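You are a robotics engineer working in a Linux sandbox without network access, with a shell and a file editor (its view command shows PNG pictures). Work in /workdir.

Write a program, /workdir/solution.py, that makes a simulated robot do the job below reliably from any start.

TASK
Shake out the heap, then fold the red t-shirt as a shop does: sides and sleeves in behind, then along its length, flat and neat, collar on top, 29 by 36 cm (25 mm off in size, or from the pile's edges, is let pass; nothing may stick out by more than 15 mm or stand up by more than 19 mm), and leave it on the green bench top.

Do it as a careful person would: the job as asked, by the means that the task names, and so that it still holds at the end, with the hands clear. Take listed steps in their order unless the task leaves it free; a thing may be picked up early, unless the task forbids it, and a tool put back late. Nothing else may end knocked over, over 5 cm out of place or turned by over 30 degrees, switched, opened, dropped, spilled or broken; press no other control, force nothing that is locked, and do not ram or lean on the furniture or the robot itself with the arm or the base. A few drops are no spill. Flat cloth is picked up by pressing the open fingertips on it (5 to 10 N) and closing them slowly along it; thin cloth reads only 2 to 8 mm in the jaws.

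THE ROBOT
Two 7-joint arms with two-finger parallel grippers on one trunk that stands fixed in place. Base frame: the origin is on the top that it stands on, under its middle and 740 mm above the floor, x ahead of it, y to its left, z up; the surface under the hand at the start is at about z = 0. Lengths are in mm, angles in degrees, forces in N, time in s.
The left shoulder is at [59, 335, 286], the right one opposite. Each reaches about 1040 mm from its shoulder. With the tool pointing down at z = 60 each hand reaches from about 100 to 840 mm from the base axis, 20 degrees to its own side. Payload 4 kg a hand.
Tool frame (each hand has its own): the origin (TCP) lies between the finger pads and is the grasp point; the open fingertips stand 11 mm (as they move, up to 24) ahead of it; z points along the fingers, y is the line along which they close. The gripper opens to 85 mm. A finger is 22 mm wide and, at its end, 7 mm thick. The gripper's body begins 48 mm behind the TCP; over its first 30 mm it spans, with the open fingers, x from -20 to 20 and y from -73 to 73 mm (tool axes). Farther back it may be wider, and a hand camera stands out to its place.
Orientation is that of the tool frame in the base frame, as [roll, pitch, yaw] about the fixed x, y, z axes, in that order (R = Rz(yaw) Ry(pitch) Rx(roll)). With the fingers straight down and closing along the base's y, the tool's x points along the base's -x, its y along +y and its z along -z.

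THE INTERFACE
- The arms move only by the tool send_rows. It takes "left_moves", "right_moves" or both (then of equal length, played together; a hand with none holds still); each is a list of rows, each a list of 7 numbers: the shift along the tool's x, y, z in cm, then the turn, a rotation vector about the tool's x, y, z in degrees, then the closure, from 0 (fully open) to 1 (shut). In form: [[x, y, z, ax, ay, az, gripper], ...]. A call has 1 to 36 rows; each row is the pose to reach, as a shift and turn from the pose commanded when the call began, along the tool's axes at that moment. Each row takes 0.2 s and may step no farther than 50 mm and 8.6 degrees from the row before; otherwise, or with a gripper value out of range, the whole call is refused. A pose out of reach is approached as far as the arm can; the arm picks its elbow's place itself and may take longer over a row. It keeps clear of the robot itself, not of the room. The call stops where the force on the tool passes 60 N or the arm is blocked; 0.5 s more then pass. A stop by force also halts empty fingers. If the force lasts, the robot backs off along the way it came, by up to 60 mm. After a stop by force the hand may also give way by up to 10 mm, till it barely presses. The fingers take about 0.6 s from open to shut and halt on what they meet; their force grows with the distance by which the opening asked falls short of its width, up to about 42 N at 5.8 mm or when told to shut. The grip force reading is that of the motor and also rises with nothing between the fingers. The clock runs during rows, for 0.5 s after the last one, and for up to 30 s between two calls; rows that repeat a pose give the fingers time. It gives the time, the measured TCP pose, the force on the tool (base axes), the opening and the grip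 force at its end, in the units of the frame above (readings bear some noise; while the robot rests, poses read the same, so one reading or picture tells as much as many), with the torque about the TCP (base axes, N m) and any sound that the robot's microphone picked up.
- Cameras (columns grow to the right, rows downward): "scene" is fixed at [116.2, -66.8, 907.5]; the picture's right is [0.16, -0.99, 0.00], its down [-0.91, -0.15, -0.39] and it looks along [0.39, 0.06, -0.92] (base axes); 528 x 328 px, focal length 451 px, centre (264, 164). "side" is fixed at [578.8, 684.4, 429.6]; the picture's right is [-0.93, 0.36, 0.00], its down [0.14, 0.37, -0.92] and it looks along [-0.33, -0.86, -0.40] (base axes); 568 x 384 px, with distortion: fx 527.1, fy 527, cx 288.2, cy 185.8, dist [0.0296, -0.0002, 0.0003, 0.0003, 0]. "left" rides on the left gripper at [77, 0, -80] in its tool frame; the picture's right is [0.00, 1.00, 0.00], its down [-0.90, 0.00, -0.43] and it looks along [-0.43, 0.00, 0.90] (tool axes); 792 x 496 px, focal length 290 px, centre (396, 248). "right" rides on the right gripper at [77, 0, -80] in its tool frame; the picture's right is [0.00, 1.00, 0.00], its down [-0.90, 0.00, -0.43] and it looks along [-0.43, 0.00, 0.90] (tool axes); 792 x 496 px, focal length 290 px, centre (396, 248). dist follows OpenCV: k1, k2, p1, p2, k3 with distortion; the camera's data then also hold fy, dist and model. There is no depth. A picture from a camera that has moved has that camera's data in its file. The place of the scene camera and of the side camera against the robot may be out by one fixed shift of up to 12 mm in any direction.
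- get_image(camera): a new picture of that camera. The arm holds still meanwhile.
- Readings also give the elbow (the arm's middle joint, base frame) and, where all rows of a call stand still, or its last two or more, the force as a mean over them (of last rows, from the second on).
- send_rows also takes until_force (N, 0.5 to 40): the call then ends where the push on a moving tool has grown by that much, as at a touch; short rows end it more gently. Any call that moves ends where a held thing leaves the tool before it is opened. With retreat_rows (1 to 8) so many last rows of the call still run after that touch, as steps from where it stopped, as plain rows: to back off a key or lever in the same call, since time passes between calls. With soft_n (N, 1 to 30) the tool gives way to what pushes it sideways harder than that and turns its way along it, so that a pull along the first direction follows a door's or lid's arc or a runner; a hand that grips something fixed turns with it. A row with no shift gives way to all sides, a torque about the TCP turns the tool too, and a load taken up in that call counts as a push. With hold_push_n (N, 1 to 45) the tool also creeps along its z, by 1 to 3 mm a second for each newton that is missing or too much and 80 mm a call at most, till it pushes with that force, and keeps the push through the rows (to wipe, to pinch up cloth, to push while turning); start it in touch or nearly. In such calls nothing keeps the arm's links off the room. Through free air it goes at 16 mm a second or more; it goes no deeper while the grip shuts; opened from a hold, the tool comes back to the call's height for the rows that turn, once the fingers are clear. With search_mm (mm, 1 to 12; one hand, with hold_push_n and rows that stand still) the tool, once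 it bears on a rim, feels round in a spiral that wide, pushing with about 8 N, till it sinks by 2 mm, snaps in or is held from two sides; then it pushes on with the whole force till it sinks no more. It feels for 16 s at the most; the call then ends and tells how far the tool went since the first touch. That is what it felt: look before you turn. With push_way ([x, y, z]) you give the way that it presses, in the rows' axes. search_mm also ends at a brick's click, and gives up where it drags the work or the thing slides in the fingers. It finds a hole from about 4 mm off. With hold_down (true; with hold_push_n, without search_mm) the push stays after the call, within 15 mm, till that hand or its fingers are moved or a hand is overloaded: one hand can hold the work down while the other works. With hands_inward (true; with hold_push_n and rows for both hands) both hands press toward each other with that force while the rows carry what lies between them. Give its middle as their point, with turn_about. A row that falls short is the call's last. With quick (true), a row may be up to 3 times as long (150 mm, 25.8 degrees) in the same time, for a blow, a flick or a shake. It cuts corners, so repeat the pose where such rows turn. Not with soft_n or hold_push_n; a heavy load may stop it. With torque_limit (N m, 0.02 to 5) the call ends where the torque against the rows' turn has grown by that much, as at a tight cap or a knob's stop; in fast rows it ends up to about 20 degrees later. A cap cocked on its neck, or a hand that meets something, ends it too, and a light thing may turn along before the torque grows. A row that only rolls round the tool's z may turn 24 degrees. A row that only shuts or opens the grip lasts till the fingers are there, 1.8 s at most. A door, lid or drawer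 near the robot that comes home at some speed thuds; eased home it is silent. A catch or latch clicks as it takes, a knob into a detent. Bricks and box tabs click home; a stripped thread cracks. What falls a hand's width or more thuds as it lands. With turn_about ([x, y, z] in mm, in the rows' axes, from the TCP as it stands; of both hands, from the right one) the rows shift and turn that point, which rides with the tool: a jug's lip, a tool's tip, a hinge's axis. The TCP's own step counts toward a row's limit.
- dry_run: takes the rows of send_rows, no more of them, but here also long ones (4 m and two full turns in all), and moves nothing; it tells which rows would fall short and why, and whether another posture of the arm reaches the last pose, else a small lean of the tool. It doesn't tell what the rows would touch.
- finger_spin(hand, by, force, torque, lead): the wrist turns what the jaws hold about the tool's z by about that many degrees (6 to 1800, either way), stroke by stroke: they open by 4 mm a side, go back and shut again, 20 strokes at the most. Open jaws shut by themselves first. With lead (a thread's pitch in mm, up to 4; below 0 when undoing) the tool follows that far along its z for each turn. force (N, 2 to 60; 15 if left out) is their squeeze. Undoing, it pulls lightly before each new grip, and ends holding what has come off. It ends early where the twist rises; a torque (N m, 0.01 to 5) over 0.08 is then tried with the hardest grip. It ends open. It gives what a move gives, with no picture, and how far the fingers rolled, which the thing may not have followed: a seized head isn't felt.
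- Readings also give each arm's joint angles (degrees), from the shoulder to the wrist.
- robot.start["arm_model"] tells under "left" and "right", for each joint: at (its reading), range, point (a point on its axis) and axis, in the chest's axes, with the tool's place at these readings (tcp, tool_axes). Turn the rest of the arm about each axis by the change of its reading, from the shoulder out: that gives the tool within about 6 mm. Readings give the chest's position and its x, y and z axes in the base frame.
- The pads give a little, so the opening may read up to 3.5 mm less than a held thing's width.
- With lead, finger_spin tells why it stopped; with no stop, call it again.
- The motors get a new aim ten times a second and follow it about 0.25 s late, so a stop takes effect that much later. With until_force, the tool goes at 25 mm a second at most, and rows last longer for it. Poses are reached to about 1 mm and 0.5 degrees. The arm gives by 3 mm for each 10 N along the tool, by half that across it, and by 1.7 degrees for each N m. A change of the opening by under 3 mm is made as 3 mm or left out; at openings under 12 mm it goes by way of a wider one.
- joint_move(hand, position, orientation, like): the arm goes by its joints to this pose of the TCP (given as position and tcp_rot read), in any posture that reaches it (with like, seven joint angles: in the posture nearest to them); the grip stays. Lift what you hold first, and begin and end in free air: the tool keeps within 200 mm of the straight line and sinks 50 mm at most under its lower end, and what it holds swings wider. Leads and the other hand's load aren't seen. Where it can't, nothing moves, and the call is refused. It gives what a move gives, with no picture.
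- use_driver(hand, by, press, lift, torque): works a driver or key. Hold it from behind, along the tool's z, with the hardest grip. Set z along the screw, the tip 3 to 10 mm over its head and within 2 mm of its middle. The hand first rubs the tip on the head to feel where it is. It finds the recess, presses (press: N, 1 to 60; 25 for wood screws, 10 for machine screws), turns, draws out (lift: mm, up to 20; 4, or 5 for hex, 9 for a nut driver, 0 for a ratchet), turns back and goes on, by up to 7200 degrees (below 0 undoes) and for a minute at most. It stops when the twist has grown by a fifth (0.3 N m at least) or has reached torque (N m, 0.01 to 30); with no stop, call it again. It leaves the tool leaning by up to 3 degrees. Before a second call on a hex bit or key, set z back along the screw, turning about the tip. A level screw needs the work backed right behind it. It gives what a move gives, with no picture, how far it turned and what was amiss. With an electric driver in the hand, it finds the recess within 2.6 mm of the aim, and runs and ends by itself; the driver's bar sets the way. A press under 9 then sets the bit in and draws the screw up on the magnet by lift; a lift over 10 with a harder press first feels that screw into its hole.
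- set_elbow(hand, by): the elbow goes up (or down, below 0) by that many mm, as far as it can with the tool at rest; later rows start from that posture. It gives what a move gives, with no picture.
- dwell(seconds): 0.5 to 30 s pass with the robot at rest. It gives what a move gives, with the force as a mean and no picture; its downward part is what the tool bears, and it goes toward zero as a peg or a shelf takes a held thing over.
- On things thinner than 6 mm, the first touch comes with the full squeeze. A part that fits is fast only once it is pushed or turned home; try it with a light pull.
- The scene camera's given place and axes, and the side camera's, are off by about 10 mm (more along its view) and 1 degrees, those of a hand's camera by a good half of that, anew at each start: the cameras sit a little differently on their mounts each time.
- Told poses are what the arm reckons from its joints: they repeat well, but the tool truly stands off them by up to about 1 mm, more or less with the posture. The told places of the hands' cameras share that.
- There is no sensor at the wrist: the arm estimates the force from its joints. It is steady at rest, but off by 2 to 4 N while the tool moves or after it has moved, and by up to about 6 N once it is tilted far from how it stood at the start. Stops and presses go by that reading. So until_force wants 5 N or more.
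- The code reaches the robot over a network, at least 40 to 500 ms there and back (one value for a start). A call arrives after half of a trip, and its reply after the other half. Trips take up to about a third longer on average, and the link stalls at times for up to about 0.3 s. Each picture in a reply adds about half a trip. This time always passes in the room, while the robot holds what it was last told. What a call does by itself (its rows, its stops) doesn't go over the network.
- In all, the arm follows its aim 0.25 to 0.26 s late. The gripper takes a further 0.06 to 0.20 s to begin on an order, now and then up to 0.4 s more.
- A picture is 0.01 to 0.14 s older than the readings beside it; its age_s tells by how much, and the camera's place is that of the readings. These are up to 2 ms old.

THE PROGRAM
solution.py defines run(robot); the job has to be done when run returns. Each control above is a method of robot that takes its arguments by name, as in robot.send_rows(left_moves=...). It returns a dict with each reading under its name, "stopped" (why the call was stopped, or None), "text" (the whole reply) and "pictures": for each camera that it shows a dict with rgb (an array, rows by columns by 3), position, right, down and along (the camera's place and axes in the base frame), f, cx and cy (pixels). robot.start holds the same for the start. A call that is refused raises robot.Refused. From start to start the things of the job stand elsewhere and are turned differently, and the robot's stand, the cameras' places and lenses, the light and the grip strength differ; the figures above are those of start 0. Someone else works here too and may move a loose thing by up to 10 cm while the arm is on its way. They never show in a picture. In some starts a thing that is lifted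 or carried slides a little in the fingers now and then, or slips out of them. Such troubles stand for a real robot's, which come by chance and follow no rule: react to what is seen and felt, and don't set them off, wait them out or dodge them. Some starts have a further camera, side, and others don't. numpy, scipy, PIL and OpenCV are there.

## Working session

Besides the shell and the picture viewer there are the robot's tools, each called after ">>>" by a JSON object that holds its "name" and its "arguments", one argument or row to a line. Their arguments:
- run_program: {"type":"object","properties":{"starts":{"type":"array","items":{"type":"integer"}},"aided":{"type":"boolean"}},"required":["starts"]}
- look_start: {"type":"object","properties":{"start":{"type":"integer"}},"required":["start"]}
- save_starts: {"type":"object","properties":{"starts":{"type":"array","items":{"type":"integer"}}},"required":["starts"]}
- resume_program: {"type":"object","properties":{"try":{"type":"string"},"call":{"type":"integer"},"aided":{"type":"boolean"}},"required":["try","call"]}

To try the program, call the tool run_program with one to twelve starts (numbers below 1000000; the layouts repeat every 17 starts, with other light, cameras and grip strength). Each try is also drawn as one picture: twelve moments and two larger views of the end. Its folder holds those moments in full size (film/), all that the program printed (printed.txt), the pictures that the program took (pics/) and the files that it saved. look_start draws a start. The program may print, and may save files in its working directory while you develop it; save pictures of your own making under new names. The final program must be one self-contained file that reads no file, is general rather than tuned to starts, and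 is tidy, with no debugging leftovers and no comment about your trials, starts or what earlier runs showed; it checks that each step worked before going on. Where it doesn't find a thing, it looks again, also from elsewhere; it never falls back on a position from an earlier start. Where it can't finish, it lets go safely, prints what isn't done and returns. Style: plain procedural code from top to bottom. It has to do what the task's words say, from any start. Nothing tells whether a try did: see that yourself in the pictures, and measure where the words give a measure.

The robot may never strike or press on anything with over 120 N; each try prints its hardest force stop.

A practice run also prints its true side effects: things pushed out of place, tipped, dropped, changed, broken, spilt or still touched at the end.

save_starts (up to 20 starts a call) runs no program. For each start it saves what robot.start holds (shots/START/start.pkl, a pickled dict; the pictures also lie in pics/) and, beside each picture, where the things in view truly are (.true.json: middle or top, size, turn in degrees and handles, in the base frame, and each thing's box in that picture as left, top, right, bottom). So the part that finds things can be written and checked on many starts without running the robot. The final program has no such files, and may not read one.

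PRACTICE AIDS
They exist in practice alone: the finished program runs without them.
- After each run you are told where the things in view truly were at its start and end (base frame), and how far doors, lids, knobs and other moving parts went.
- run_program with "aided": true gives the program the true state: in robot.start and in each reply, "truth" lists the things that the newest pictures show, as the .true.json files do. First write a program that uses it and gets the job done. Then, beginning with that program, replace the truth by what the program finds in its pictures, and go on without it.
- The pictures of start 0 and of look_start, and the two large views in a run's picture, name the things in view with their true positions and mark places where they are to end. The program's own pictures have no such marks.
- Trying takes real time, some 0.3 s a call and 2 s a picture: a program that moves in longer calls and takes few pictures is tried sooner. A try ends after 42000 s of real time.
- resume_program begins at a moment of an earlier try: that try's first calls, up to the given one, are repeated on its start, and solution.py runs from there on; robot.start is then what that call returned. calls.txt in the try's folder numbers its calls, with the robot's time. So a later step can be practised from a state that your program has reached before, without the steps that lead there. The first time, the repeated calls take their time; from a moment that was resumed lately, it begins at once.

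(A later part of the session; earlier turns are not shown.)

```bash
cd /workdir; cat src/a_motion.py src/b_vision.py
```

```text
"""Shake out a heaped t-shirt and fold it as a shop does, with two arms and their hand cameras."""
import contextlib
import itertools

import cv2
import numpy as np
from scipy.optimize import least_squares
from scipy.spatial import cKDTree
from scipy.spatial.transform import Rotation as Rot

HANDS = ("left", "right")
OTHER = {"left": "right", "right": "left"}
SIDE = {"left": 1, "right": -1}
UPPER_ARM, FOREARM, WRIST_TO_TIPS, SHOULDER_HEIGHT = 420.8, 314.3, 331.0, 286.0
# Balls that cover a gripper, its camera and the wrist: tool x, y, z and radius.
HAND_BALLS = np.array([[0, 0, 8, 14], [0, 45, -60, 28], [0, -45, -60, 28], [0, 0, -100, 44], [80, 0, -82, 22],
                       [-45, 0, -110, 24], [55, 24, -155, 26], [55, -24, -155, 26], [0, 0, -170, 46],
                       [0, 0, -240, 52], [0, 0, -310, 56]], float)
ARM_RADII = np.r_[HAND_BALLS[:, 3], 50, 50, 50, 58, 52, 52, 52]
JOINT_MARGINS, JOINT_WEIGHTS, MOST_RISK = np.array([8, 8, 8, 4, 8, 5, 10]), np.array([1, 1, 1, 3, 1, 1, 1]), 24

# What is known of the robot and the room, and the last readings.
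W = {}


class Trouble(Exception):
    """A step did not work out."""


class OutOfReach(Trouble):
    """A step can't be done where the shirt lies."""


def unit(v):
    return np.asarray(v, float) / max(np.linalg.norm(v), 1e-9)


def heading(v):
    return np.degrees(np.arctan2(v[1], v[0]))


def direction(angle):
    return np.array([np.cos(np.radians(angle)), np.sin(np.radians(angle))])


def axes_of(angle):
    """Rows: the direction at this angle, and the one to its left."""
    return np.array([direction(angle), direction(angle + 90)])


def wrap(angle):
    return (angle + 180) % 360 - 180


def at(xy, z):
    return np.array([xy[0], xy[1], z], float)


# ---------------------------------------------------------------- arms
# A hand's state: the place of its fingertips (3), the way in which its camera stands out (yaw), the opening,
# and its lean (2) beyond the tilt that the arm needs at that place.

def load_arms(start):
    W["arm"], W["shoulder"], W["state"] = {}, {}, {}
    chest = np.array(start["chest position"], float)
    for hand in HANDS:
        model = start["arm_model"][hand]
        axes = np.array([unit(a) for a in model["axis"]])
        points = np.array(model["point"]) + chest
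        W["arm"][hand] = dict(at=np.array(model["at"]), limits=np.array(model["range"]).T, axes=axes, points=points,
                              skew=np.array([np.cross(np.eye(3), a) for a in axes]), tcp=model["tcp"] + chest,
                              tool=Rot.from_matrix(np.array(model["tool_axes"]).T).as_matrix())
        W["shoulder"][hand] = points[0, :2]
        sync(hand)


def forward(hand, q):
    """Tool place and axes, and the joints' places and axes, for a stack of postures."""
    arm = W["arm"][hand]
    a = np.radians(q - arm["at"])[..., None, None]
    turns = np.eye(3) + np.sin(a) * arm["skew"] + (1 - np.cos(a)) * (arm["skew"] @ arm["skew"])
    links = np.diff(np.vstack([arm["points"], arm["tcp"]]), axis=0)
    for j in range(1, 7):
        turns[:, j] = turns[:, j - 1] @ turns[:, j]
    ends = arm["points"][0] + np.cumsum((turns @ links[..., None])[..., 0], axis=1)
    joints = np.concatenate([np.broadcast_to(arm["points"][0], (len(q), 1, 3)), ends[:, :6]], axis=1)
    return ends[:, 6], turns[:, 6] @ arm["tool"], joints, (turns @ arm["axes"][..., None])[..., 0]


def cover(place, turn, joints):
    shoulder, elbow, wrist = joints[:, 1:2], joints[:, 3:4], joints[:, 5:6]
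    return np.concatenate([place[:, None] + HAND_BALLS[:, :3] @ turn.transpose(0, 2, 1),
                           wrist + (elbow - wrist) * np.array([.25, .5, .75, 1])[:, None],
                           elbow + (shoulder - elbow) * np.array([.25, .5, .75])[:, None]], axis=1)


def follow(hand, places, turns):
    """Postures that the arm takes along several paths, the balls that cover it, and how far it falls short."""
    low, high = W["arm"][hand]["limits"]
    q = np.tile(np.array(W["reply"][hand + "_joint angles"], float), (len(places), 1))
    place, turn, joints, axes = forward(hand, q)
    postures, balls, short = [], [], []
    for k in range(places.shape[1]):
        for step in range(3):
            d = turns[:, k] @ turn.transpose(0, 2, 1)
            error = np.c_[(places[:, k] - place) / 300, (d - d.transpose(0, 2, 1))[:, [2, 0, 1], [1, 2, 0]] / 2]
            if step == 2:
                break
            jac = np.concatenate([np.cross(axes, place[:, None] - joints) / 300, axes], axis=2)
            jac = jac * ((q > low) & (q < high) | (step == 0))[..., None]
            dq = jac @ np.linalg.solve(jac.transpose(0, 2, 1) @ jac + 1e-3 * np.eye(6), error[..., None])
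            q = np.clip(q + np.clip(np.degrees(dq[..., 0]), -25, 25), low, high)
            place, turn, joints, axes = forward(hand, q)
        postures.append(q)
        balls.append(cover(place, turn, joints))
        short.append(300 * np.linalg.norm(error, axis=1))
    return np.stack(postures, 1), np.stack(balls, 1), np.stack(short, 1)


def tilt_for(hand, places):
    """The least tilt of the fingers (a rotation vector) that leaves the arm at ease and the wrist off the wall."""
    out = places[:, :2] - W["shoulder"][hand]
    reach = np.linalg.norm(out, axis=1)[:, None]
    tilts = np.arange(-35, 120, 1.0)
    a = reach - WRIST_TO_TIPS * np.sin(np.radians(tilts))
    b = places[:, 2:] + WRIST_TO_TIPS * np.cos(np.radians(tilts)) - SHOULDER_HEIGHT
    span = np.hypot(a, b)
    bend = np.arccos(np.clip((span ** 2 - UPPER_ARM ** 2 - FOREARM ** 2) / (2 * UPPER_ARM * FOREARM), -1, 1))
    lift = np.arctan2(a, b) - np.arctan2(FOREARM * np.sin(bend), UPPER_ARM + FOREARM * np.cos(bend))
    wrist = 180 - tilts - np.degrees(lift + bend)
    strain = ((np.maximum(span - 700, 0) / 3) ** 2 + (np.maximum(275 - span, 0) / 3) ** 2
              + np.maximum(wrist - 100, 0) ** 2 + np.maximum(12 - wrist, 0) ** 2 + (np.maximum(90 - a, 0) / 10) ** 2)
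    cost = strain + 2 * np.abs(tilts)
    weight = np.exp(cost.min(1, keepdims=True) - cost)
    tilt = np.c_[out[:, 1], -out[:, 0]] / reach * ((weight * tilts).sum(1) / weight.sum(1))[:, None]
    if "bench" in W:
        back, left = W["bench"]["axes"]
        need = np.clip((places[:, :2] @ back - W["bench"]["wall"] + 130) / 3, -90, 32)
        tilt -= np.maximum(need + tilt @ left, 0)[:, None] * left
    return tilt


def tips_ahead(opening):
    """How far the fingertips stand ahead of the TCP."""
    return 11 + 53 * (np.cos(np.arcsin((opening / 2 - 5.1) / 57)) - 0.755)


def tips_offset(turns, opening):
    """From the TCP to the middle between the fingertips, taken at the height of their lowest corner."""
    axes = turns.as_matrix()
    sag = 8 * np.abs(axes[..., 2, 0:1]) + opening / 2 * np.abs(axes[..., 2, 1:2])
    return axes[..., 2] * tips_ahead(opening) - sag * [0, 0, 1]


def tool_poses(hand, states):
    places, index = np.unique(states[:, :3].round(3), axis=0, return_inverse=True)
    lean = np.c_[tilt_for(hand, places)[index.ravel()] + states[:, 5:7], np.zeros(len(states))]
    upright = Rot.from_euler("xz", np.c_[np.full(len(states), 180), states[:, 3]], degrees=True)
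    turns = Rot.from_rotvec(lean, degrees=True) * upright
    return states[:, :3] - tips_offset(turns, states[:, 4:5]), turns


def azimuth(hand, place):
    return heading(np.asarray(place[:2]) - W["shoulder"][hand])


def sync(hand):
    """Take the hand's state from its readings."""
    reply = W["reply"]
    turn = Rot.from_euler("xyz", reply[hand + "_tcp_rot"], degrees=True)
    z = turn.apply([0, 0, 1])
    opening = W["state"][hand][4] if hand in W["state"] else min(reply[hand + "_gripper_width"], 85)
    place = reply[hand + "_position"] + tips_offset(turn, opening)
    lean = unit(np.cross([0, 0, -1], z)) * np.degrees(np.arccos(np.clip(-z[2], -1, 1)))
    yaw = heading((Rot.from_rotvec(-lean, degrees=True) * turn).apply([1, 0, 0]))
    near = azimuth(hand, place) - SIDE[hand] * reply[hand + "_joint angles"][6]
    W["state"][hand] = np.r_[place, near + wrap(yaw - near), opening, lean[:2] - tilt_for(hand, place[None])[0]]


def place_of(hand):
    return W["state"][hand][:3].copy()


def pose(place=None, yaw=None, opening=None, lean=None, play=0):
    """A hand's goal; what is left out stays as it is, and the place may shift by about the play if need be."""
    goal = np.r_[np.full(7, np.nan), play]
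    for part, value in ((slice(0, 3), place), (3, yaw), (4, opening), (slice(5, 7), lean)):
        if value is not None:
            goal[part] = value
    return goal


# A way is a dict of goals by hand, maybe with a speed or a number of rows.

def goals_of(ways):
    """The present states of both hands, and then their goals in each way."""
    return np.array([[np.r_[W["state"][hand], 0] for hand in HANDS]]
                    + [[way.get(hand, pose()) for hand in HANDS] for way in ways])


def filled(goals):
    states = goals[..., :7].copy()
    for k in range(1, states.shape[-3]):
        states[..., k, :, :] = np.where(np.isnan(states[..., k, :, :]), states[..., k - 1, :, :], states[..., k, :, :])
    return states


def pacing(ways, quick=False, parts=12):
    """For each row that it takes to go through the ways, the share that each of their goals has in it."""
    states, fine = filled(goals_of(ways)), np.linspace(0, 1, parts + 1)
    between = states[:-1, None] + fine[:, None, None] * np.diff(states, axis=0)[:, None]
    speeds, need = np.array([(way.get("speed", 235), way.get("rows", 1) / parts) for way in ways]).T[..., None]
    for k, hand in enumerate(HANDS):
        places, turns = tool_poses(hand, between[:, :, k].reshape(-1, 7))
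        angles = np.r_[np.degrees((turns[:-1].inv() * turns[1:]).magnitude()), 0].reshape(len(ways), -1)[:, :-1]
        lengths = np.linalg.norm(np.diff(places.reshape(len(ways), -1, 3), axis=1), axis=2)
        need = np.maximum(need, np.maximum(angles / (20 if quick else 7.4), 5 * lengths / speeds))
    phases = []
    for k, steps in enumerate(need):
        clock, count = np.r_[0, np.cumsum(steps)], int(np.ceil(steps.sum() - 0.02))
        phases.extend(k + np.interp(np.linspace(0, clock[-1], count + 1)[1:], clock, fine))
    return np.maximum(1 - np.abs(np.array(phases)[:, None] - np.arange(len(ways) + 1)), 0)


def trace(ways, quick=False, parts=12):
    """Row by row states of both hands."""
    return np.tensordot(pacing(ways, quick, parts), filled(goals_of(ways)), 1)


def room_gaps(balls):
    """Least clearance between an arm and the walls, the things past the bench's end, the post and the arms' feet."""
    x, y, z = balls[..., 0], balls[..., 1], balls[..., 2]
    gaps = np.hypot(x + 0.2 * np.maximum(z - 90, 0), y) - np.where(z < 150, 65, 25)
    for foot in W["shoulder"].values():
        apart = np.hypot(np.hypot(x - foot[0], y - foot[1]), np.maximum(z - SHOULDER_HEIGHT, 0)) - 50
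        gaps[..., :-3] = np.minimum(gaps, apart)[..., :-3]
    gaps[..., 1:] = np.minimum(gaps, z)[..., 1:]
    if "bench" in W:
        bench = W["bench"]
        back, left = np.moveaxis(balls[..., :2] @ bench["axes"].T, -1, 0)
        gaps = np.minimum(gaps, np.minimum(bench["wall"] - back, left - bench["right"]))
        for past, height in ((80, 100), (200, 350)):
            gaps = np.minimum(gaps, np.hypot(np.maximum(bench["left"] + past - left, 0), np.maximum(z - height, 0)))
    return (gaps - ARM_RADII).min(-1)


def rehearse(traces):
    """For each row of several traces, by how much (in mm or degrees) the arms would fall short, or come nearer to
    a joint's end, to the room or to each other than is safe. What is too near already counts if it gets nearer."""
    start = np.broadcast_to(goals_of([])[..., :7], (len(traces), 1, 2, 7))
    traces, faults, bodies = np.concatenate([start, traces], axis=1), [], []
    for k, hand in enumerate(HANDS):
        paths, index = np.unique(traces[:, :, k].round(3), axis=0, return_inverse=True)
        places, turns = tool_poses(hand, paths.reshape(-1, 7))
        q, body, short = follow(hand, places.reshape(len(paths), -1, 3), turns.as_matrix().reshape(len(paths), -1, 3, 3))
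        low, high = W["arm"][hand]["limits"]
        ends = np.maximum(JOINT_MARGINS - np.minimum(q - low, high - q), 0) @ JOINT_WEIGHTS
        faults += [fault[index.ravel()] for fault in (2 * short - 3, ends, 16 - room_gaps(body))]
        bodies.append(body[index.ravel()].astype(np.float32))
    squares = [(body ** 2).sum(-1) for body in bodies]
    apart = np.sqrt(np.abs(squares[0][..., None] + squares[1][..., None, :] - 2 * bodies[0] @ bodies[1].swapaxes(2, 3)))
    faults = np.maximum(np.stack(faults + [18 - (apart - ARM_RADII[:, None] - ARM_RADII).min((2, 3))], -1), 0)
    return np.maximum(faults[:, 1:] - faults[:, :1], 0)


def ease(ways):
    """Turn and lean the hands, and shift the goals that have play, as little as lets the arms get through.

    Gives the new ways, the risk that is left, and a measure of how much was changed.
    """
    goals, shares = goals_of(ways), pacing(ways)
    states, give = filled(goals), np.zeros(goals.shape)
    travelled = np.linalg.norm(np.diff(states[..., :2], axis=0), axis=-1)
    free = np.maximum(np.minimum(travelled / 100, 1), states[1:, :, 2] > 150) * ~np.isnan(goals[1:, :, :7]).all(-1)
    give[1:, :, [3, 5, 6]] = (free * (free > 0.3))[..., None] * [12, 8, 8]
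    give[..., :2], give[..., 2] = goals[..., 7:] / 5, np.minimum(goals[..., 7], states[..., 2] - 100) / 5
    pressing = (states[..., 2] < 4) & (states[..., 4] > 0)
    tilts = np.stack([tilt_for(hand, states[:, k, :3]) for k, hand in enumerate(HANDS)], 1)

    def outcome(xs):
        change = np.zeros((len(xs),) + goals.shape)
        change[:, give > 0] = xs * give[give > 0]
        turned = np.cumsum(change[..., :7] * [0, 0, 0, 1, 0, 1, 1], axis=1)
        varied = filled(goals + change * (np.arange(8) < 3)) + turned
        faults = rehearse(np.einsum("rk,nkhs->nrhs", shares, varied))
        askew = ((tilts + varied[..., 5:7]) * np.moveaxis(direction(varied[..., 3]), 0, -1)).sum(-1)[:, pressing]
        aslant = np.maximum(np.linalg.norm(varied[:, 1:, :, 5:7], axis=-1) - 20, 0).reshape(len(xs), -1)
        strain = np.c_[xs, (turned[..., [3, 5, 6]] / [20, 12, 12]).reshape(len(xs), -1), 1.5 * askew, aslant / 3]
        return varied, faults, strain

    def errors(xs):
        _, faults, strain = outcome(xs)
        return np.c_[faults.reshape(len(xs), -1), strain]

    def slopes(x):
        tried = errors(x + 0.1 * np.eye(len(x) + 1, len(x), -1))
        return (tried[1:] - tried[0]).T / 0.1

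    x = np.zeros((give > 0).sum())
    (varied,), (faults,), (strain,) = outcome(x[None])
    if len(x) and faults.max(0).sum() > (MOST_RISK - 4 if all("eased" in way for way in ways) else 3):
        x = least_squares(lambda x: errors(x[None])[0], x, slopes, ftol=0.02, max_nfev=14).x
        (varied,), (faults,), (strain,) = outcome(x[None])
    ways = [dict(way, eased=True, **dict(zip(HANDS, np.c_[state, [0, 0]]))) for way, state in zip(ways, varied[1:])]
< truncated lines 305-328 >
...       for k in hands:
            hand, states = HANDS[k], rows[first:first + 36, k]
            places, turns = tool_poses(hand, np.vstack([W["state"][hand], states]))
            back = turns[0].inv()
            call[hand + "_moves"] = np.c_[back.apply(places[1:] - places[0]) / 10,
                                          (back * turns[1:]).as_rotvec(degrees=True),
                                          np.clip(1 - states[:, 4] / 85, 0, 1)].tolist()
            ends[hand] = states[-1].copy(), places[-1]
        reply = W["reply"] = W["robot"].send_rows(**call, **options)
        missed = 0
        for hand, (state, place) in ends.items():
            if not reply["stopped"]:
                W["state"][hand] = state
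            elif reply[hand + "_gripper_width"] > 16 or W["state"][hand][4] > 0:
                W["state"][hand][4] = min(reply[hand + "_gripper_width"], 85)
            miss = np.linalg.norm(place - reply[hand + "_position"])
            missed = max(missed, miss)
            if reply["stopped"] or miss > 15 or miss > 5 and state[2] > 100 and state[4] > 0:
                sync(hand)
        report(call, options, missed)  #DEV
        if reply["stopped"] or missed > 30:
            raise Trouble(reply["stopped"] or "an arm fell short")


def move(*ways, quick=False):
    ways, risk, strain = ease(ways)
    log("risk", round(risk), "strain", round(strain, 1), why(ways)) if risk > 2 or strain > 1 else None  #DEV
    if risk > MOST_RISK:
        raise Trouble("the way is not free")
    play(trace(ways, quick, 96), **({"quick": True} if quick else {}))


# ---------------------------------------------------------------- pictures

CELL = 2.0
CORNER = np.array([-400.0, -1100.0])
GRID = np.stack(np.meshgrid(CORNER[0] + CELL * np.arange(700), CORNER[1] + CELL * np.arange(1100), indexing="ij"),
                -1).astype(np.float32)


def shoot(camera):
    return labelled(W["robot"].get_image(camera=camera)["pictures"][camera], camera)


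def labelled(picture, camera):
    """A picture with its camera's name and the pixels that the hand's own fingers leave free."""
    free = np.ones(np.shape(picture["rgb"])[:2], np.uint8)
    if camera in HANDS:
        half, tips = W["state"][camera][4] / 2, tips_ahead(W["state"][camera][4]) + 4
        for side in (1, -1):
            finger = np.array([(-14, half - 5, tips), (-14, half + 11, tips), (14, half - 5, tips - 10),
                               (16, half + 27, -24), (22, half + 60, -50), (40, half - 12, -40)]) * [1, side, 1]
            seen = (finger - [77, 0, -80]) @ np.array([[0, 1, 0], [-0.902, 0, -0.431], [-0.431, 0, 0.902]]).T
            pixels = [picture["cx"], picture["cy"]] + picture["f"] * seen[:, :2] / seen[:, 2:]
            cv2.fillConvexPoly(free, cv2.convexHull(pixels.astype(np.int32)), 0)
        free[int(picture["cy"] + 0.74 * picture["f"]):] = 0
    return dict(picture, name=camera, free=free > 0)


def camera_of(picture, fix=None):
    """The camera's place and its axes (columns), set right by what the survey found."""
    axes = np.array([picture[k] for k in ("right", "down", "along")], float).T
    if fix is None:
        fix = W["fix"].get(picture["name"], np.zeros(6))
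    return picture["position"] + axes @ fix[:3], axes @ Rot.from_rotvec(fix[3:], degrees=True).as_matrix()


def to_bench(picture, pixels, fix=None):
    """Where the rays through these pixels meet the bench top, and how long they are."""
    place, axes = camera_of(picture, fix)
    rays = np.c_[(pixels + 0.5 - [picture["cx"], picture["cy"]]) / picture["f"], np.ones(len(pixels))] @ axes.T
    depth = place[2] / np.maximum(-rays[:, 2], 0.05)
    return place[:2] + rays[:, :2] * depth[:, None], depth * np.linalg.norm(rays, axis=1)


def sample(picture, image, points, height):
    """An image's values at points of a level plane; zero where the camera doesn't see them."""
    place, axes = camera_of(picture)
    seen = points @ axes[:2].astype(np.float32) + ((at((0, 0), height) - place) @ axes).astype(np.float32)
    scale = np.float32(picture["f"]) / np.maximum(seen[..., 2], 1e-3)
    return cv2.remap(image, (seen[..., 0] * scale + np.float32(picture["cx"] - 0.5)).clip(-9, 9999),
                     (seen[..., 1] * scale + np.float32(picture["cy"] - 0.5)).clip(-9, 9999), cv2.INTER_LINEAR)


def colours(picture):
    """Masks of the red cloth, the green top and brown wood."""
    rgb = cv2.GaussianBlur(np.asarray(picture["rgb"], np.float32), (0, 0), 0.7) + 4
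    red, blue = np.log(rgb[..., 0] / rgb[..., 1]), np.log(rgb[..., 2] / rgb[..., 1])
    if picture["name"] not in W["cast"]:
        greenish = (red < -0.1) & (blue < -0.05) & (rgb[..., 1] > 35) & picture["free"]
        if greenish.sum() > 2000:
            W["cast"][picture["name"]] = np.median(red[greenish]), np.median(blue[greenish])
    top_red, top_blue = W["cast"].get(picture["name"], (-0.35, -0.3))
    red, blue = red - top_red, blue - top_blue
    warm = (red > 0.65) & picture["free"]
    cloth = warm & (blue > -0.14) & (blue + 0.9 * red > 0.67)
    return cloth, (red < 0.14) & (np.abs(blue) < 0.16) & (rgb[..., 1] > 20) & picture["free"], warm & ~cloth


def cell_of(points):
    index = np.round((np.asarray(points) - CORNER) / CELL).astype(int)
    return index[..., 0].clip(0, GRID.shape[0] - 1), index[..., 1].clip(0, GRID.shape[1] - 1)


def disc(radius):
    return cv2.getStructuringElement(cv2.MORPH_ELLIPSE, (2 * int(radius / CELL) + 1,) * 2)


def evidence(pictures, points=GRID, height=2.0):
    """For each picture and each cell of the bench, how much it shows cloth and how much bare top."""
    seen = []
    for picture in pictures:
        red, green, wood = colours(picture)
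        seen.append(sample(picture, np.dstack([red, green | wood]).astype(np.float32), points, height))
    return np.moveaxis(seen, -1, 0)


def shirt_mask(pictures, footprint=False, height=2.0):
    """The shirt as seen from above; with footprint, only where no picture shows the bare top."""
    cloth, bare = evidence(pictures, GRID, height)
    if footprint:
        mask = (cloth.max(0) > 0.5) & (bare.max(0) < 0.5)
    else:
        near = np.array([1 / np.maximum(((GRID - np.float32(p["position"][:2])) ** 2).sum(-1) + p["position"][2] ** 2,
                                        1) ** 2 for p in pictures])
        mask = (((cloth - bare) * near).sum(0) > 0) & (cloth.max(0) > 0.3)
    mask = cv2.morphologyEx((mask & W["area"]).astype(np.uint8), cv2.MORPH_OPEN, disc(3))
    count, labels, stats, _ = cv2.connectedComponentsWithStats(cv2.morphologyEx(mask, cv2.MORPH_CLOSE, disc(4)))
    on_bench = np.bincount(labels[W["top"]], minlength=count)[1:]
    if count < 2 or on_bench.max() * CELL ** 2 < 1000:
        return None
    outer = cv2.findContours((labels == 1 + on_bench.argmax()).astype(np.uint8), cv2.RETR_EXTERNAL,
                             cv2.CHAIN_APPROX_NONE)[0]
    return cv2.drawContours(np.zeros_like(mask), outer, 0, 1, -1)


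def outline_of(mask):
    contour = max(cv2.findContours(mask, cv2.RETR_EXTERNAL, cv2.CHAIN_APPROX_NONE)[0], key=len)
    return CORNER + CELL * contour[:, 0, ::-1]


# ---------------------------------------------------------------- the room

def green_rim(picture):
    """Pixels on the rim of the green top, the rim's direction at each, and some pixels from its inside."""
    green = cv2.morphologyEx(colours(picture)[1].astype(np.uint8), cv2.MORPH_OPEN, np.ones((7, 7)))
    count, labels, stats, _ = cv2.connectedComponentsWithStats(green)
    green = ((stats[:, cv2.CC_STAT_AREA] > 5000)[labels] & (green > 0)).astype(np.uint8)
    rim = cv2.morphologyEx(green, cv2.MORPH_GRADIENT, np.ones((3, 3)))
    rim &= cv2.erode(picture["free"].astype(np.uint8), np.ones((13, 13)), borderValue=0)
    rows, columns = [index[::5] for index in np.nonzero(rim)]
    slope = np.gradient(cv2.GaussianBlur(green.astype(np.float32), (0, 0), 4))
    along = np.c_[slope[0][rows, columns], -slope[1][rows, columns]]
    along /= np.maximum(np.linalg.norm(along, axis=1, keepdims=True), 1e-9)
    return np.c_[columns, rows].astype(float), along, 4.0 * np.argwhere(green[::4, ::4])[:, ::-1]


def fit_bench(pictures):
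    """Fit a rectangle to the green top, and with it the small errors of the two hand cameras."""
    rims, alongs, insides = zip(*[green_rim(p) for p in pictures])
    rim, length = map(np.concatenate, zip(*[to_bench(p, r) for p, r in zip(pictures, rims)]))
    step = np.vstack([to_bench(p, r + a)[0] for p, r, a in zip(pictures, rims, alongs)]) - rim
    outward, weight = np.degrees(np.arctan2(step[:, 0], -step[:, 1])), 600 / length * (length < 1400)
    inside, far = map(np.concatenate, zip(*[to_bench(p, i[::7]) for p, i in zip(pictures, insides)]))
    inside = np.unique(np.round(inside[far < 1400] / 20), axis=0) * 20

    def edges(angle):
        """The places of the front, back, right and left edges if the top is turned so, and the votes for them."""
        found = []
        for out, facing in zip(np.kron(axes_of(angle), [[-1], [1]]), (180, 0, -90, 90)):
            bins = ((rim @ out + 2000) / 5).astype(int).clip(0, 800)
            votes = np.bincount(bins, (np.abs(wrap(outward - angle - facing)) < 10) * (weight > 0), 801)
            votes = np.convolve(votes[:800], [1, 2, 3, 3, 3, 2, 1], "same")
            nearest, farthest = np.percentile(inside @ out, [94, 99.7])
            votes[:int((nearest + 2000) / 5)] = 0
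            found.append((5 * votes.argmax() - 1997.5 if votes.max() > 250 else farthest, votes.max()))
        return np.array(found).T * [[-1, 1, -1, 1], [1, 1, 1, 1]]

    angle = max(np.arange(-45, 45, 1.0), key=lambda angle: edges(angle)[1].sum())
    if np.diff(edges(angle)[0]) @ [1, 0, -1] > 0:
        angle -= 90 * np.sign(angle)
    guess = np.r_[angle, edges(angle)[0], np.zeros(12)]
    spread = np.r_[5, [40] * 4, [4, 4, 9, 0.5, 0.5, 0.5] * 2]
    side = np.abs(wrap(outward[:, None] - angle - [180, 0, -90, 90])).argmin(1)
    weight *= (np.abs((outward - angle + 45) % 90 - 45) < 12) & (edges(angle)[1][side] > 250)

    def gaps(x):
        points = np.vstack([to_bench(p, r, x[5:].reshape(2, 6)[HANDS.index(p["name"])])[0]
                            for p, r in zip(pictures, rims)]) @ axes_of(x[0]).T
        return points[np.arange(len(side)), side // 2] - x[1 + side]

    x = guess
    for gate in (25, 12, 6):
        trust = weight * (np.abs(gaps(x)) * weight < gate) / 4
        x = least_squares(lambda x: np.r_[gaps(x) * trust, (x - guess) / spread], x,
                          loss="soft_l1", f_scale=0.5, x_scale=spread, max_nfev=12).x
    log("bench", x.round(2).tolist(), I(edges(angle)[1]), np.bincount(side[trust > 0]), np.abs(gaps(x)[trust > 0]).mean().round(2))  #DEV
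    W["fix"] = dict(zip(HANDS, x[5:].reshape(2, 6)))
    W["bench"] = dict(angle=x[0], axes=axes_of(x[0]), front=x[1], wall=x[2], right=x[3], left=x[4])
    for hand in HANDS:
        sync(hand)


def map_room(pictures):
    """Mark the bench top, and for each cell how far it is from anything on which cloth can't lie."""
    bench = W["bench"]
    back, left = np.moveaxis(GRID @ bench["axes"].T, -1, 0)
    strip = (back > bench["front"]) & (back < bench["wall"]) & (left > bench["right"])
    W["top"], W["area"] = strip & (left < bench["left"]), strip & (left < bench["left"] + 85)
    cloth, bare = evidence(pictures)
    seen = np.max([sample(p, p["free"].astype(np.float32), GRID, 2.0) for p in pictures], axis=0) > 0.5
    free = (((cloth + bare).max(0) > 0.5) | W["top"] & ~seen) & strip & (left < bench["left"] + 60)
    free = cv2.morphologyEx(free.astype(np.uint8), cv2.MORPH_CLOSE, disc(12))
    _, labels, stats, _ = cv2.connectedComponentsWithStats(1 - free)
    free[(stats[:, cv2.CC_STAT_AREA] * CELL ** 2 < 5000)[labels]] = 1
    for foot in (*W["shoulder"].values(), (0, 0)):
        free[np.linalg.norm(GRID - np.float32(foot), axis=-1) < 50] = 0
    W["room"] = CELL * (cv2.distanceTransform(free, cv2.DIST_L2, 5) - cv2.distanceTransform(1 - free, cv2.DIST_L2, 5))


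def reposture(hand, state):
    """Take a hand to this state by the arm's joints, into a posture with the elbow up."""
    (place,), turn = tool_poses(hand, state[None, :7])
    out = azimuth(hand, state)
    like = [-SIDE[hand] * out, 18, 0, 58, 0, 98, SIDE[hand] * wrap(out - state[3])]
    with contextlib.suppress(W["robot"].Refused):
        W["reply"] = W["robot"].joint_move(hand=hand, position=place.tolist(), like=np.array(like).tolist(),
                                           orientation=turn.as_euler("xyz", degrees=True)[0].tolist())
    log("joint_move", hand, I(state), I(W["reply"][hand + "_joint angles"]), W["reply"]["clock"])  #DEV
    sync(hand)


def raise_elbows(drift=25):
    """Bring an elbow that has drifted sideways back up."""
    for hand in HANDS:
        angles = W["reply"][hand + "_joint angles"]
        if drift < abs(angles[2]) < 110 and angles[1] > 11:
            W["reply"] = W["robot"].set_elbow(hand=hand, by=100)
            log("elbow", hand, I(angles), I(W["reply"][hand + "_joint angles"]), W["reply"]["clock"])  #DEV
            sync(hand)
        angles = W["reply"][hand + "_joint angles"]
        if abs(angles[2]) > (85 if angles[1] > 0 else 45) and W["state"][hand][4] > 0:
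            reposture(hand, W["state"][hand])


def survey():
    """Look round from two spots well inside the green top; gives the pictures."""
    pictures = [labelled(W["reply"]["pictures"][hand], hand) for hand in HANDS]
    green = np.vstack([to_bench(p, green_rim(p)[2])[0] for p in pictures] + list(W["shoulder"].values()))
    hull = cv2.convexHull(green[np.linalg.norm(green, axis=1) < 1300].astype(np.float32))
    spots, merits = {}, {}
    for hand in HANDS:
        reach, angle = np.array(list(itertools.product(range(310, 471, 20), range(-70, 71, 5)))).T
        spots[hand] = W["shoulder"][hand] + (reach * direction(angle)).T
        inside = [cv2.pointPolygonTest(hull, tuple(p), True) for p in spots[hand]]
        merits[hand] = (2 * np.minimum(inside, 165) + 0.2 * reach - 0.3 * np.abs(angle)
                        - 0.03 * np.linalg.norm(spots[hand] - place_of(hand)[:2], axis=1))
    apart = (spots["left"][:, None] - spots["right"]) @ unit(place_of("left") - place_of("right"))[:2]
    merit = merits["left"][:, None] + merits["right"] + np.minimum(apart, 320)
    spots = {hand: spots[hand][k] for hand, k in zip(HANDS, np.unravel_index(merit.argmax(), merit.shape))}
    log("perch", spots)  #DEV
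    ahead = np.mean([azimuth(hand, spots[hand]) for hand in HANDS])
    move({hand: pose(at(spots[hand], 250), opening=85, lean=(0, 0)) for hand in HANDS},
         {hand: pose(yaw=ahead) for hand in HANDS})
    raise_elbows()
    for turn, height in ((80, 380), (-80, 380), (0, 380)):
        move({hand: pose(at(spots[hand], height), ahead + turn) for hand in HANDS})
        pictures += [shoot(hand) for hand in HANDS]
    fit_bench(pictures)
    map_room(pictures)
    return pictures[-6:]
```

```bash
cd /workdir; sed -n 300,332p src/a_motion.py; cat src/c_shirt.py
```

```text
    (varied,), (faults,), (strain,) = outcome(x[None])
    if len(x) and faults.max(0).sum() > (MOST_RISK - 4 if all("eased" in way for way in ways) else 3):
        x = least_squares(lambda x: errors(x[None])[0], x, slopes, ftol=0.02, max_nfev=14).x
        (varied,), (faults,), (strain,) = outcome(x[None])
    ways = [dict(way, eased=True, **dict(zip(HANDS, np.c_[state, [0, 0]]))) for way, state in zip(ways, varied[1:])]
    return ways, faults.max(0).sum(), np.linalg.norm(strain)


def choose(plans, costs=0):
    """The best of several lists of ways: its index, its eased ways, its risk and how awkward it is."""
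    traces = [trace(ways) for ways in plans]
    lengths = np.array([len(rows) for rows in traces])
    faults = rehearse(np.array([rows[np.minimum(np.arange(lengths.max()), len(rows) - 1)] for rows in traces]))
    costs, found = lengths / 2 + costs, []
    for k in np.argsort(costs + np.sqrt((faults ** 2).sum((1, 2))) / 3)[:8]:
        ways, risk, strain = ease(plans[k])
        found.append(dict(index=k, ways=ways, risk=risk, bother=4 * max(risk - 3, 0) + 2 * strain))
        if risk < 5 and strain < 6:
            break
    log("choose of", len(plans), [(int(f["index"]), round(f["bother"]), round(f["risk"])) for f in found], why(min(found, key=lambda plan: costs[plan["index"]] + plan["bother"])["ways"]))  #DEV
    return min(found, key=lambda plan: costs[plan["index"]] + plan["bother"])


def play(rows, **options):
    """Send a trace; it is trouble if it doesn't run to its end."""
    hands = [k for k, hand in enumerate(HANDS) if not np.allclose(rows[:, k], W["state"][hand])]
    for first in range(0, len(rows) if hands else 0, 36):
        call, ends = {}, {}
        for k in hands:
            hand, states = HANDS[k], rows[first:first + 36, k]
            places, turns = tool_poses(hand, np.vstack([W["state"][hand], states]))
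            back = turns[0].inv()
            call[hand + "_moves"] = np.c_[back.apply(places[1:] - places[0]) / 10,


# ---------------------------------------------------------------- the shirt's shape
# Points of the shirt: sideways from its middle line, and down from the top of the collar.

LENGTH, WIDTH, PILE_LENGTH = 678.0, 290.0, 360.0
HALF_OUTLINE = np.array([(0, 17), (40, 12), (78, 0), (83, 20), (208, 62), (302, 124), (366, 186), (289, 290),
                         (242, 282), (247, LENGTH), (0, LENGTH)], float)
SHOULDER_GRIP, HEM_GRIP = np.array([153, 66.0]), np.array([166, LENGTH - 28])
HEM_CORNER, CUFF_CORNER, SLEEVE_ROOT = np.array([228, LENGTH - 20]), np.array([338, 188.0]), np.array([225, 112.0])
# Where those two grips put the first fold, how far the other sleeve and side reach from it, and how far inside its
# edges the folded strip is taken.
FIRST_FOLD, SLEEVE_DROP, BODY_DROP, INSET = 135.0, 501.0, 382.0, 32.0
# Where the two hands pat the pile: along it from the hem, and across it from its middle.
PATS = np.array([[(18, -80), (-12, 125)], [(-12, -125), (18, 80)],
                 *[[(along, -122), (along, 122)] for along in (-95, -178, -262)]])


def spaced(polygon, step):
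    """Evenly spaced points round a polygon, and the outward normals there."""
    closed = np.vstack([polygon, polygon[:1]])
    run = np.r_[0, np.cumsum(np.linalg.norm(np.diff(closed, axis=0), axis=1))]
    marks = np.arange(0, run[-1] - step / 2, step)
    points = np.c_[np.interp(marks, run, closed[:, 0]), np.interp(marks, run, closed[:, 1])]
    along = np.roll(points, -1, 0) - np.roll(points, 1, 0)
    outward = np.c_[along[:, 1], -along[:, 0]] * np.sign(cv2.contourArea(points.astype(np.float32), True))
    return points, outward / np.maximum(np.linalg.norm(outward, axis=1, keepdims=True), 1e-9)


OUTLINE, NORMALS = spaced(np.vstack([HALF_OUTLINE, HALF_OUTLINE[-2:0:-1] * [-1, 1]]), 5.0)
# The collar and the sleeves tell more about how the shirt lies than its straight sides do.
TELLING = np.where(OUTLINE[:, 1] < 330, 1.3, 0.7)


def peaks_of(merit, count):
    """The best few local peaks of a merit that runs round in a ring."""
    round_it = np.max([np.roll(merit, k) for k in range(-7, 8)], axis=0)
    peaks = np.nonzero(merit == round_it)[0]
    return peaks[np.argsort(-merit[peaks])[:count]]


def placed(fit, points):
    """Points of the shirt in the base frame; a fit is the angle of its sideways axis and its collar's place."""
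    return np.asarray(points) @ axes_of(fit[0]) + fit[1:]


def depth_in(frame, points):
    return (np.asarray(points) - frame["origin"]) @ frame["axes"][0]


def rough_fits(mask, frame):
    """The few places where the shirt's outline agrees best with the mask's, away from where it was let go."""
    step, size = 8, 170
    b, a = np.meshgrid(*[step * (np.arange(size) - size // 2)] * 2, indexing="ij")
    middle = frame["origin"] + 150 * frame["axes"][0]
    gap = CELL * (cv2.distanceTransform(1 - mask, cv2.DIST_L2, 5) - cv2.distanceTransform(mask, cv2.DIST_L2, 5))
    gap = gap[cell_of(middle + np.dstack([b, a]) @ frame["axes"])]
    astray = np.clip((gap - 22) / 35, 0, 1) * np.where(b + 150 < frame["extent"] - 30, 0.8, 0.1)
    field = (np.exp(-(gap / 13) ** 2) - astray) * np.clip((b + 150 - 45) / 40, 0, 1)
    centre, found = np.array([0, LENGTH / 2]), []
    for angle in range(0, 360, 3):
        stamp = np.zeros((121, 121), np.float32)
        np.add.at(stamp, tuple(np.round((OUTLINE - centre) @ axes_of(angle) / step + 60).astype(int).T), TELLING)
        score = cv2.filter2D(field.astype(np.float32), -1, stamp, borderType=cv2.BORDER_CONSTANT)
        k = np.unravel_index(score.argmax(), score.shape)
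        turn = frame["angle"] + angle
        found.append((score[k], np.r_[turn, middle + [b[k], a[k]] @ frame["axes"] - centre @ axes_of(turn)]))
    return [found[k][1] for k in peaks_of(np.array([f[0] for f in found]), 3)]


def matches(fit, edge, gate):
    """For each point of the shirt's outline, the nearest point of the seen edge, and whether that is a match."""
    points, normals = placed(fit, OUTLINE), NORMALS @ axes_of(fit[0])
    _, nearest = cKDTree(np.c_[edge[0], 25 * edge[1]]).query(np.c_[points, 25 * normals])
    good = (np.linalg.norm(edge[0][nearest] - points, axis=1) < gate) & ((edge[1][nearest] * normals).sum(1) > 0.7)
    return edge[0][nearest], good


def fine_fit(fit, edge, focus=None):
    """Pull a fit onto the seen edge, all over or mainly round one point of the shirt."""
    weight = np.ones(len(OUTLINE))
    if focus is not None:
        weight = np.exp(-(np.linalg.norm(OUTLINE - focus, axis=1) / 130) ** 2) + 0.004
    for gate in (36, 30, 24, 20, 16, 16) if focus is None else (70, 55, 40, 30, 22, 16, 16):
        seen, good = matches(fit, edge, gate)
        points, normals = placed(fit, OUTLINE), NORMALS @ axes_of(fit[0])
        error, arm = ((seen - points) * normals).sum(1), points - fit[1:]
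        slopes = np.c_[np.radians(arm[:, 0] * normals[:, 1] - arm[:, 1] * normals[:, 0]), normals]
        trust = (weight * good / (1 + (error / (gate / 3)) ** 2))[:, None] * slopes
        fit = fit + np.linalg.solve(trust.T @ slopes + np.diag([1, 0.02, 0.02]), trust.T @ error)
    return fit


def read_shirt(mask, frame):
    """Make out the part of the shirt that lies flat beyond the edge at which it was let go."""
    points, normals = spaced(outline_of(mask), 6.0)
    normals = normals + np.roll(normals, 1, 0) + np.roll(normals, -1, 0)
    normals /= np.maximum(np.linalg.norm(normals, axis=1, keepdims=True), 1e-9)
    depth = depth_in(frame, points)
    loose = (depth > 130) | (depth > 30) & (normals @ frame["axes"][0] > -0.6)
    if loose.sum() < 50:
        return None
    edge = points[loose], normals[loose]
    found = []
    for fit in rough_fits(mask, frame):
        fit = fine_fit(fit, edge)
        good, out = matches(fit, edge, 18)[1], depth_in(frame, placed(fit, OUTLINE))
        due = (out > 60) & (good | (out < frame["extent"] - 30))
        merit = 5 * TELLING @ (due * (1.4 * good - 0.4))
        found.append((merit, dict(fit=fit, edge=edge, near=points[~loose], due=due, share=good[due].mean())))
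    log("fit", [(round(m), round(f["share"], 2), I(f["fit"])) for m, f in found])  #DEV
    merit, shirt = max(found, key=lambda f: f[0])
    return shirt if merit > 480 else None


def locate(shirt, point):
    """A point of the shirt in the base frame by the outline round it, and how well that outline is matched."""
    fit = fine_fit(shirt["fit"], shirt["edge"], point)
    round_it = (np.linalg.norm(OUTLINE - point, axis=1) < 125) & shirt["due"]
    return placed(fit, point), (matches(fit, shirt["edge"], 10)[1] & round_it).sum() / max(round_it.sum(), 25)


def neckline(shirt, pictures):
    """Above zero if the dark band of the low front neckline shows, below if not; None if that part isn't seen."""
    if locate(shirt, np.array([0, 20.0]))[1] < 0.4:
        return None
    fit = fine_fit(shirt["fit"], shirt["edge"], np.array([0, 20.0]))
    grid = placed(fit, np.stack(np.meshgrid(np.arange(-100, 101), np.arange(0, 141)), -1)).astype(np.float32)
    across = np.linspace(-62, 62, 60)
    band = np.c_[100 + across, 91 - across ** 2 / 79]
    normals = np.c_[across, np.full(len(across), 39.5)] / np.hypot(across, 39.5)[:, None]
    contrasts = []
    for picture in pictures:
        if sample(picture, picture["free"].astype(np.float32), grid, 3.0)[30:120, 30:170].mean() > 0.95:
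            red = np.log(np.asarray(picture["rgb"], np.float32)[..., 0] + 8)
            patch = cv2.GaussianBlur(sample(picture, red, grid, 3.0), (0, 0), 2.5)
            for shift in itertools.product(range(-15, 16, 3), repeat=2):
                inner, middle, outer = [patch[tuple(np.round(band + shift + step * normals).astype(int).T[::-1])]
                                        for step in (-19, 0, 21)]
                contrasts.append(np.median((np.minimum(inner, outer) - middle).reshape(3, -1), axis=1).min())
    log("neck", round(float(max(contrasts)), 3) if contrasts else None)  #DEV
    return max(contrasts) - 0.02 if contrasts else None


def corners_of(mask):
    """Spots just inside the mask's outline, the way inward from each, and how well a corner stands out there."""
    points = spaced(outline_of(mask), 6.0)[0]
    blurred = [cv2.GaussianBlur(mask.astype(np.float32), (0, 0), s / CELL) for s in (16, 36)]
    sharpness = 1 - (blurred[0] + blurred[1])[cell_of(points)]
    inward = np.stack([slope[cell_of(points)] for slope in np.gradient(blurred[0])], 1)
    inward /= np.maximum(np.linalg.norm(inward, axis=1, keepdims=True), 1e-9)
    spots = points + 22 * inward
    return spots, heading(inward.T), sharpness - np.maximum(45 - W["room"][cell_of(spots)], 0) / 60


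# ---------------------------------------------------------------- where to lay it

HANG_HEIGHT = 590.0
# How far apart the hands may be when they hold two far corners.
DIAGONALS = (790, 700)


def spread(origins, angle, points):
    """Points (ahead, across) laid out from each of several origins."""
    return origins[:, None] + np.asarray(points, float) @ axes_of(angle)


def room_at(origins, angle, points):
    return W["room"][cell_of(spread(origins, angle, points))]


def reach_to(origins, angle, points, side):
    return np.linalg.norm(spread(origins, angle, points) - W["shoulder"][HANDS[(1 - side) // 2]], axis=-1)


def wall_gaps(origins, angle, points):
    back, left = np.moveaxis(spread(origins, angle, points) @ W["bench"]["axes"].T, -1, 0)
    return np.minimum(W["bench"]["wall"] - back, left - W["bench"]["right"] - 40)


def excess(values):
    return np.maximum(values, 0).max(1)


def folding_cost(origins, angle, collar):
    """How little room there is to fold the shirt, with the middle of its first fold at each origin."""
    body = [(BODY_DROP, collar * a) for a in range(-320, 260, 48)] + [(230, collar * 360), (135, collar * 350)]
    room = room_at(origins, angle, body + [(b, -collar * 320) for b in range(0, 383, 48)])
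    cost = 3 * excess(8 - room) + 0.15 * excess(60 - room)
    cost += 0.5 * excess(85 - wall_gaps(origins, angle, [(BODY_DROP - 20, -collar * 300)]))
    cost += excess(50 - wall_gaps(origins, angle, [(WIDTH - INSET, collar * 320), (WIDTH - INSET, -collar * 350)]))
    room = room_at(origins, angle, [(INSET, collar * a) for a in range(-350, 311, 20)])
    cost += 2 * excess(49 - room) + 0.3 * excess(104 - room)
    cost += 0.3 * excess(175 - reach_to(origins, angle, [(INSET, -collar * a) for a in range(-310, 351, 60)], -collar))
    cost += excess(reach_to(origins, angle, [(WIDTH - INSET, -collar * 350)], collar) - 1000)
    cost += excess(reach_to(origins, angle, [(INSET, collar * 310)], -collar) - 800)
    pile = spread(origins, angle, [(b, -collar * a) for b in (-12, WIDTH + 12) for a in (-10, 385)])
    return cost + 3 * excess(pile @ W["bench"]["axes"][1] - W["bench"]["left"])


def likely_frames(collar, span):
    """Lines along which hands this far apart could lay the shirt down, the most promising ones first: by a folded
    side, with the collar to the left (1) or right (-1), or by two far corners (0)."""
    origins = np.array(list(itertools.product(range(40, 420, 5), range(-400, 480, 12))), float)
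    origins, depths, found = origins[W["room"][cell_of(origins)] > 0], np.arange(250, 591, 5), []

    def run_of(free):
        return depths[np.maximum(np.cumprod(free, axis=1).sum(1) - 1, 0)]

    for angle in W["bench"]["angle"] + np.arange(-60, 61, 3):
        cost, limits = np.full(len(origins), 0.6 * abs(angle) ** 0.7 + 10 * max(abs(angle) - 50, 0)), {}
        deepest = np.min([run_of(room_at(origins, angle, [(b, across) for b in depths]) > 5)
                          for across in ((collar * 200, collar * 90) if collar else (-150, 0, 150))], axis=0)
        for side in (1, -1):
            line, end = [(b, side * span / 2) for b in depths], [(10, side * span / 2)]
            limits[side] = np.minimum(run_of((wall_gaps(origins, angle, line) > 28)
                                             & (reach_to(origins, angle, line, side) < 880)), deepest + 30)
            near = reach_to(origins, angle, end, side)
            cost += 2 * excess(130 - near) + 0.3 * excess(200 - near) + excess(near - 700)
            arm = np.linspace(spread(origins, angle, end)[:, 0], W["shoulder"][HANDS[(1 - side) // 2]], 12, axis=1)
            cost += 0.7 * excess(np.linspace(130, 100, 12) - np.linalg.norm(arm, axis=-1))
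            cost += excess(150 - reach_to(origins, angle, end, -side))
            cost += excess(40 - room_at(origins, angle, end)) + 0.2 * excess(90 - room_at(origins, angle, end))
        limits = {side: np.minimum(limits[side], limits[-side] + (40 if side == -collar else 160)) for side in (1, -1)}
        edge = room_at(origins, angle, [(0, a) for a in np.linspace(-span / 2 - 20, span / 2 + 20, 41)])
        inside = room_at(origins, angle, [(b, a * (span - b) / 14) for b in range(40, 241, 50) for a in range(-7, 8)])
        cost += 3 * excess(3 - edge) + 0.2 * excess(30 - edge) + 1000 * (inside < 0).any(1)
        depth = (limits[1] + limits[-1]) / 2 + 0.3 * collar * (limits[1] - limits[-1])
        if collar:
            cost += 0.15 * (590 - depth) + 25 * (depth < SLEEVE_DROP + 25) + 0.6 * np.maximum(440 - depth, 0)
            cost += 2 * np.maximum(405 - depth, 0) + 2 * np.maximum(BODY_DROP + 10 - limits[-collar], 0)
            cost += folding_cost(origins, angle, collar)
        else:
            cost += 0.05 * (590 - depth) + 0.7 * np.maximum(490 - depth, 0) + 0.03 * np.abs(origins[:, 1])
            sides = room_at(origins, angle, [(b, side * (span - b) / 2) for b in (0, 150, 300) for side in (1, -1)])
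            cost += excess(20 - sides) + 0.2 * excess(90 - sides)
        for k in np.argsort(cost)[:40]:
            far = max(limits[1][k], limits[-1][k])
            drag = np.clip((far - 410) / 3, 10, 60)
            found.append(dict(cost=cost[k], origin=origins[k], angle=angle, axes=axes_of(angle), span=span, drag=drag,
                              limits={hand: limits[SIDE[hand]][k] for hand in HANDS}, extent=min(depth[k], far - drag),
                              hang=far - (300 if far < 540 else 100)))
    frames = []
    for frame in sorted(found, key=lambda frame: frame["cost"]):
        if all(np.linalg.norm(frame["origin"] - f["origin"]) + 5 * abs(frame["angle"] - f["angle"]) > 45 for f in frames):
            frames.append(frame)
    return frames[:6]


def suited(frame, span):
    """The frame, moved along its line so that hands this far apart, not as planned, have room at its near end."""
    shifts = np.linspace(-0.5, 0.5, 11) * (frame["span"] - span)
    origins = frame["origin"] + np.outer(shifts, frame["axes"][1])
    room = room_at(origins, frame["angle"], [(10, span / 2), (10, -span / 2)])
    return dict(frame, origin=origins[(excess(100 - room) + 0.1 * np.abs(shifts)).argmin()])


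def spot_in(frame, ahead, across, height):
    return at(frame["origin"] + np.array([ahead, across]) @ frame["axes"], height)


def plan_lane(holder):
    """A free line across the bench, along which this hand can draw the shirt out for the other one to take its end."""
    origins = np.array(list(itertools.product(range(200, 620, 20), range(-400, 480, 20))), float)
    side, found = SIDE[holder], []
    line = np.array([(0, side * a) for a in range(-315, 421, 105)])
    for angle in W["bench"]["angle"] * np.array([0, 0.25, 0.5, 0.75, 1]):
        room = room_at(origins, angle, line)
        cost = np.maximum(190 - room, 0).mean(1) + excess(50 - room) + 0.05 * np.abs(origins[:, 1])
        cost += 2 * excess(110 - wall_gaps(origins, angle, line))
        cost += 0.5 * excess(np.abs(reach_to(origins, angle, line[1:], side) - 500) - 150)
        cost += 0.5 * excess(np.abs(reach_to(origins, angle, line[:4], -side) - 480) - 150)
        found.append((cost.min(), dict(origin=origins[cost.argmin()], angle=angle, axes=axes_of(angle))))
    log("lane", [(round(c), I(f["origin"])) for c, f in found])  #DEV
    return min(found, key=lambda f: f[0])[1]
```

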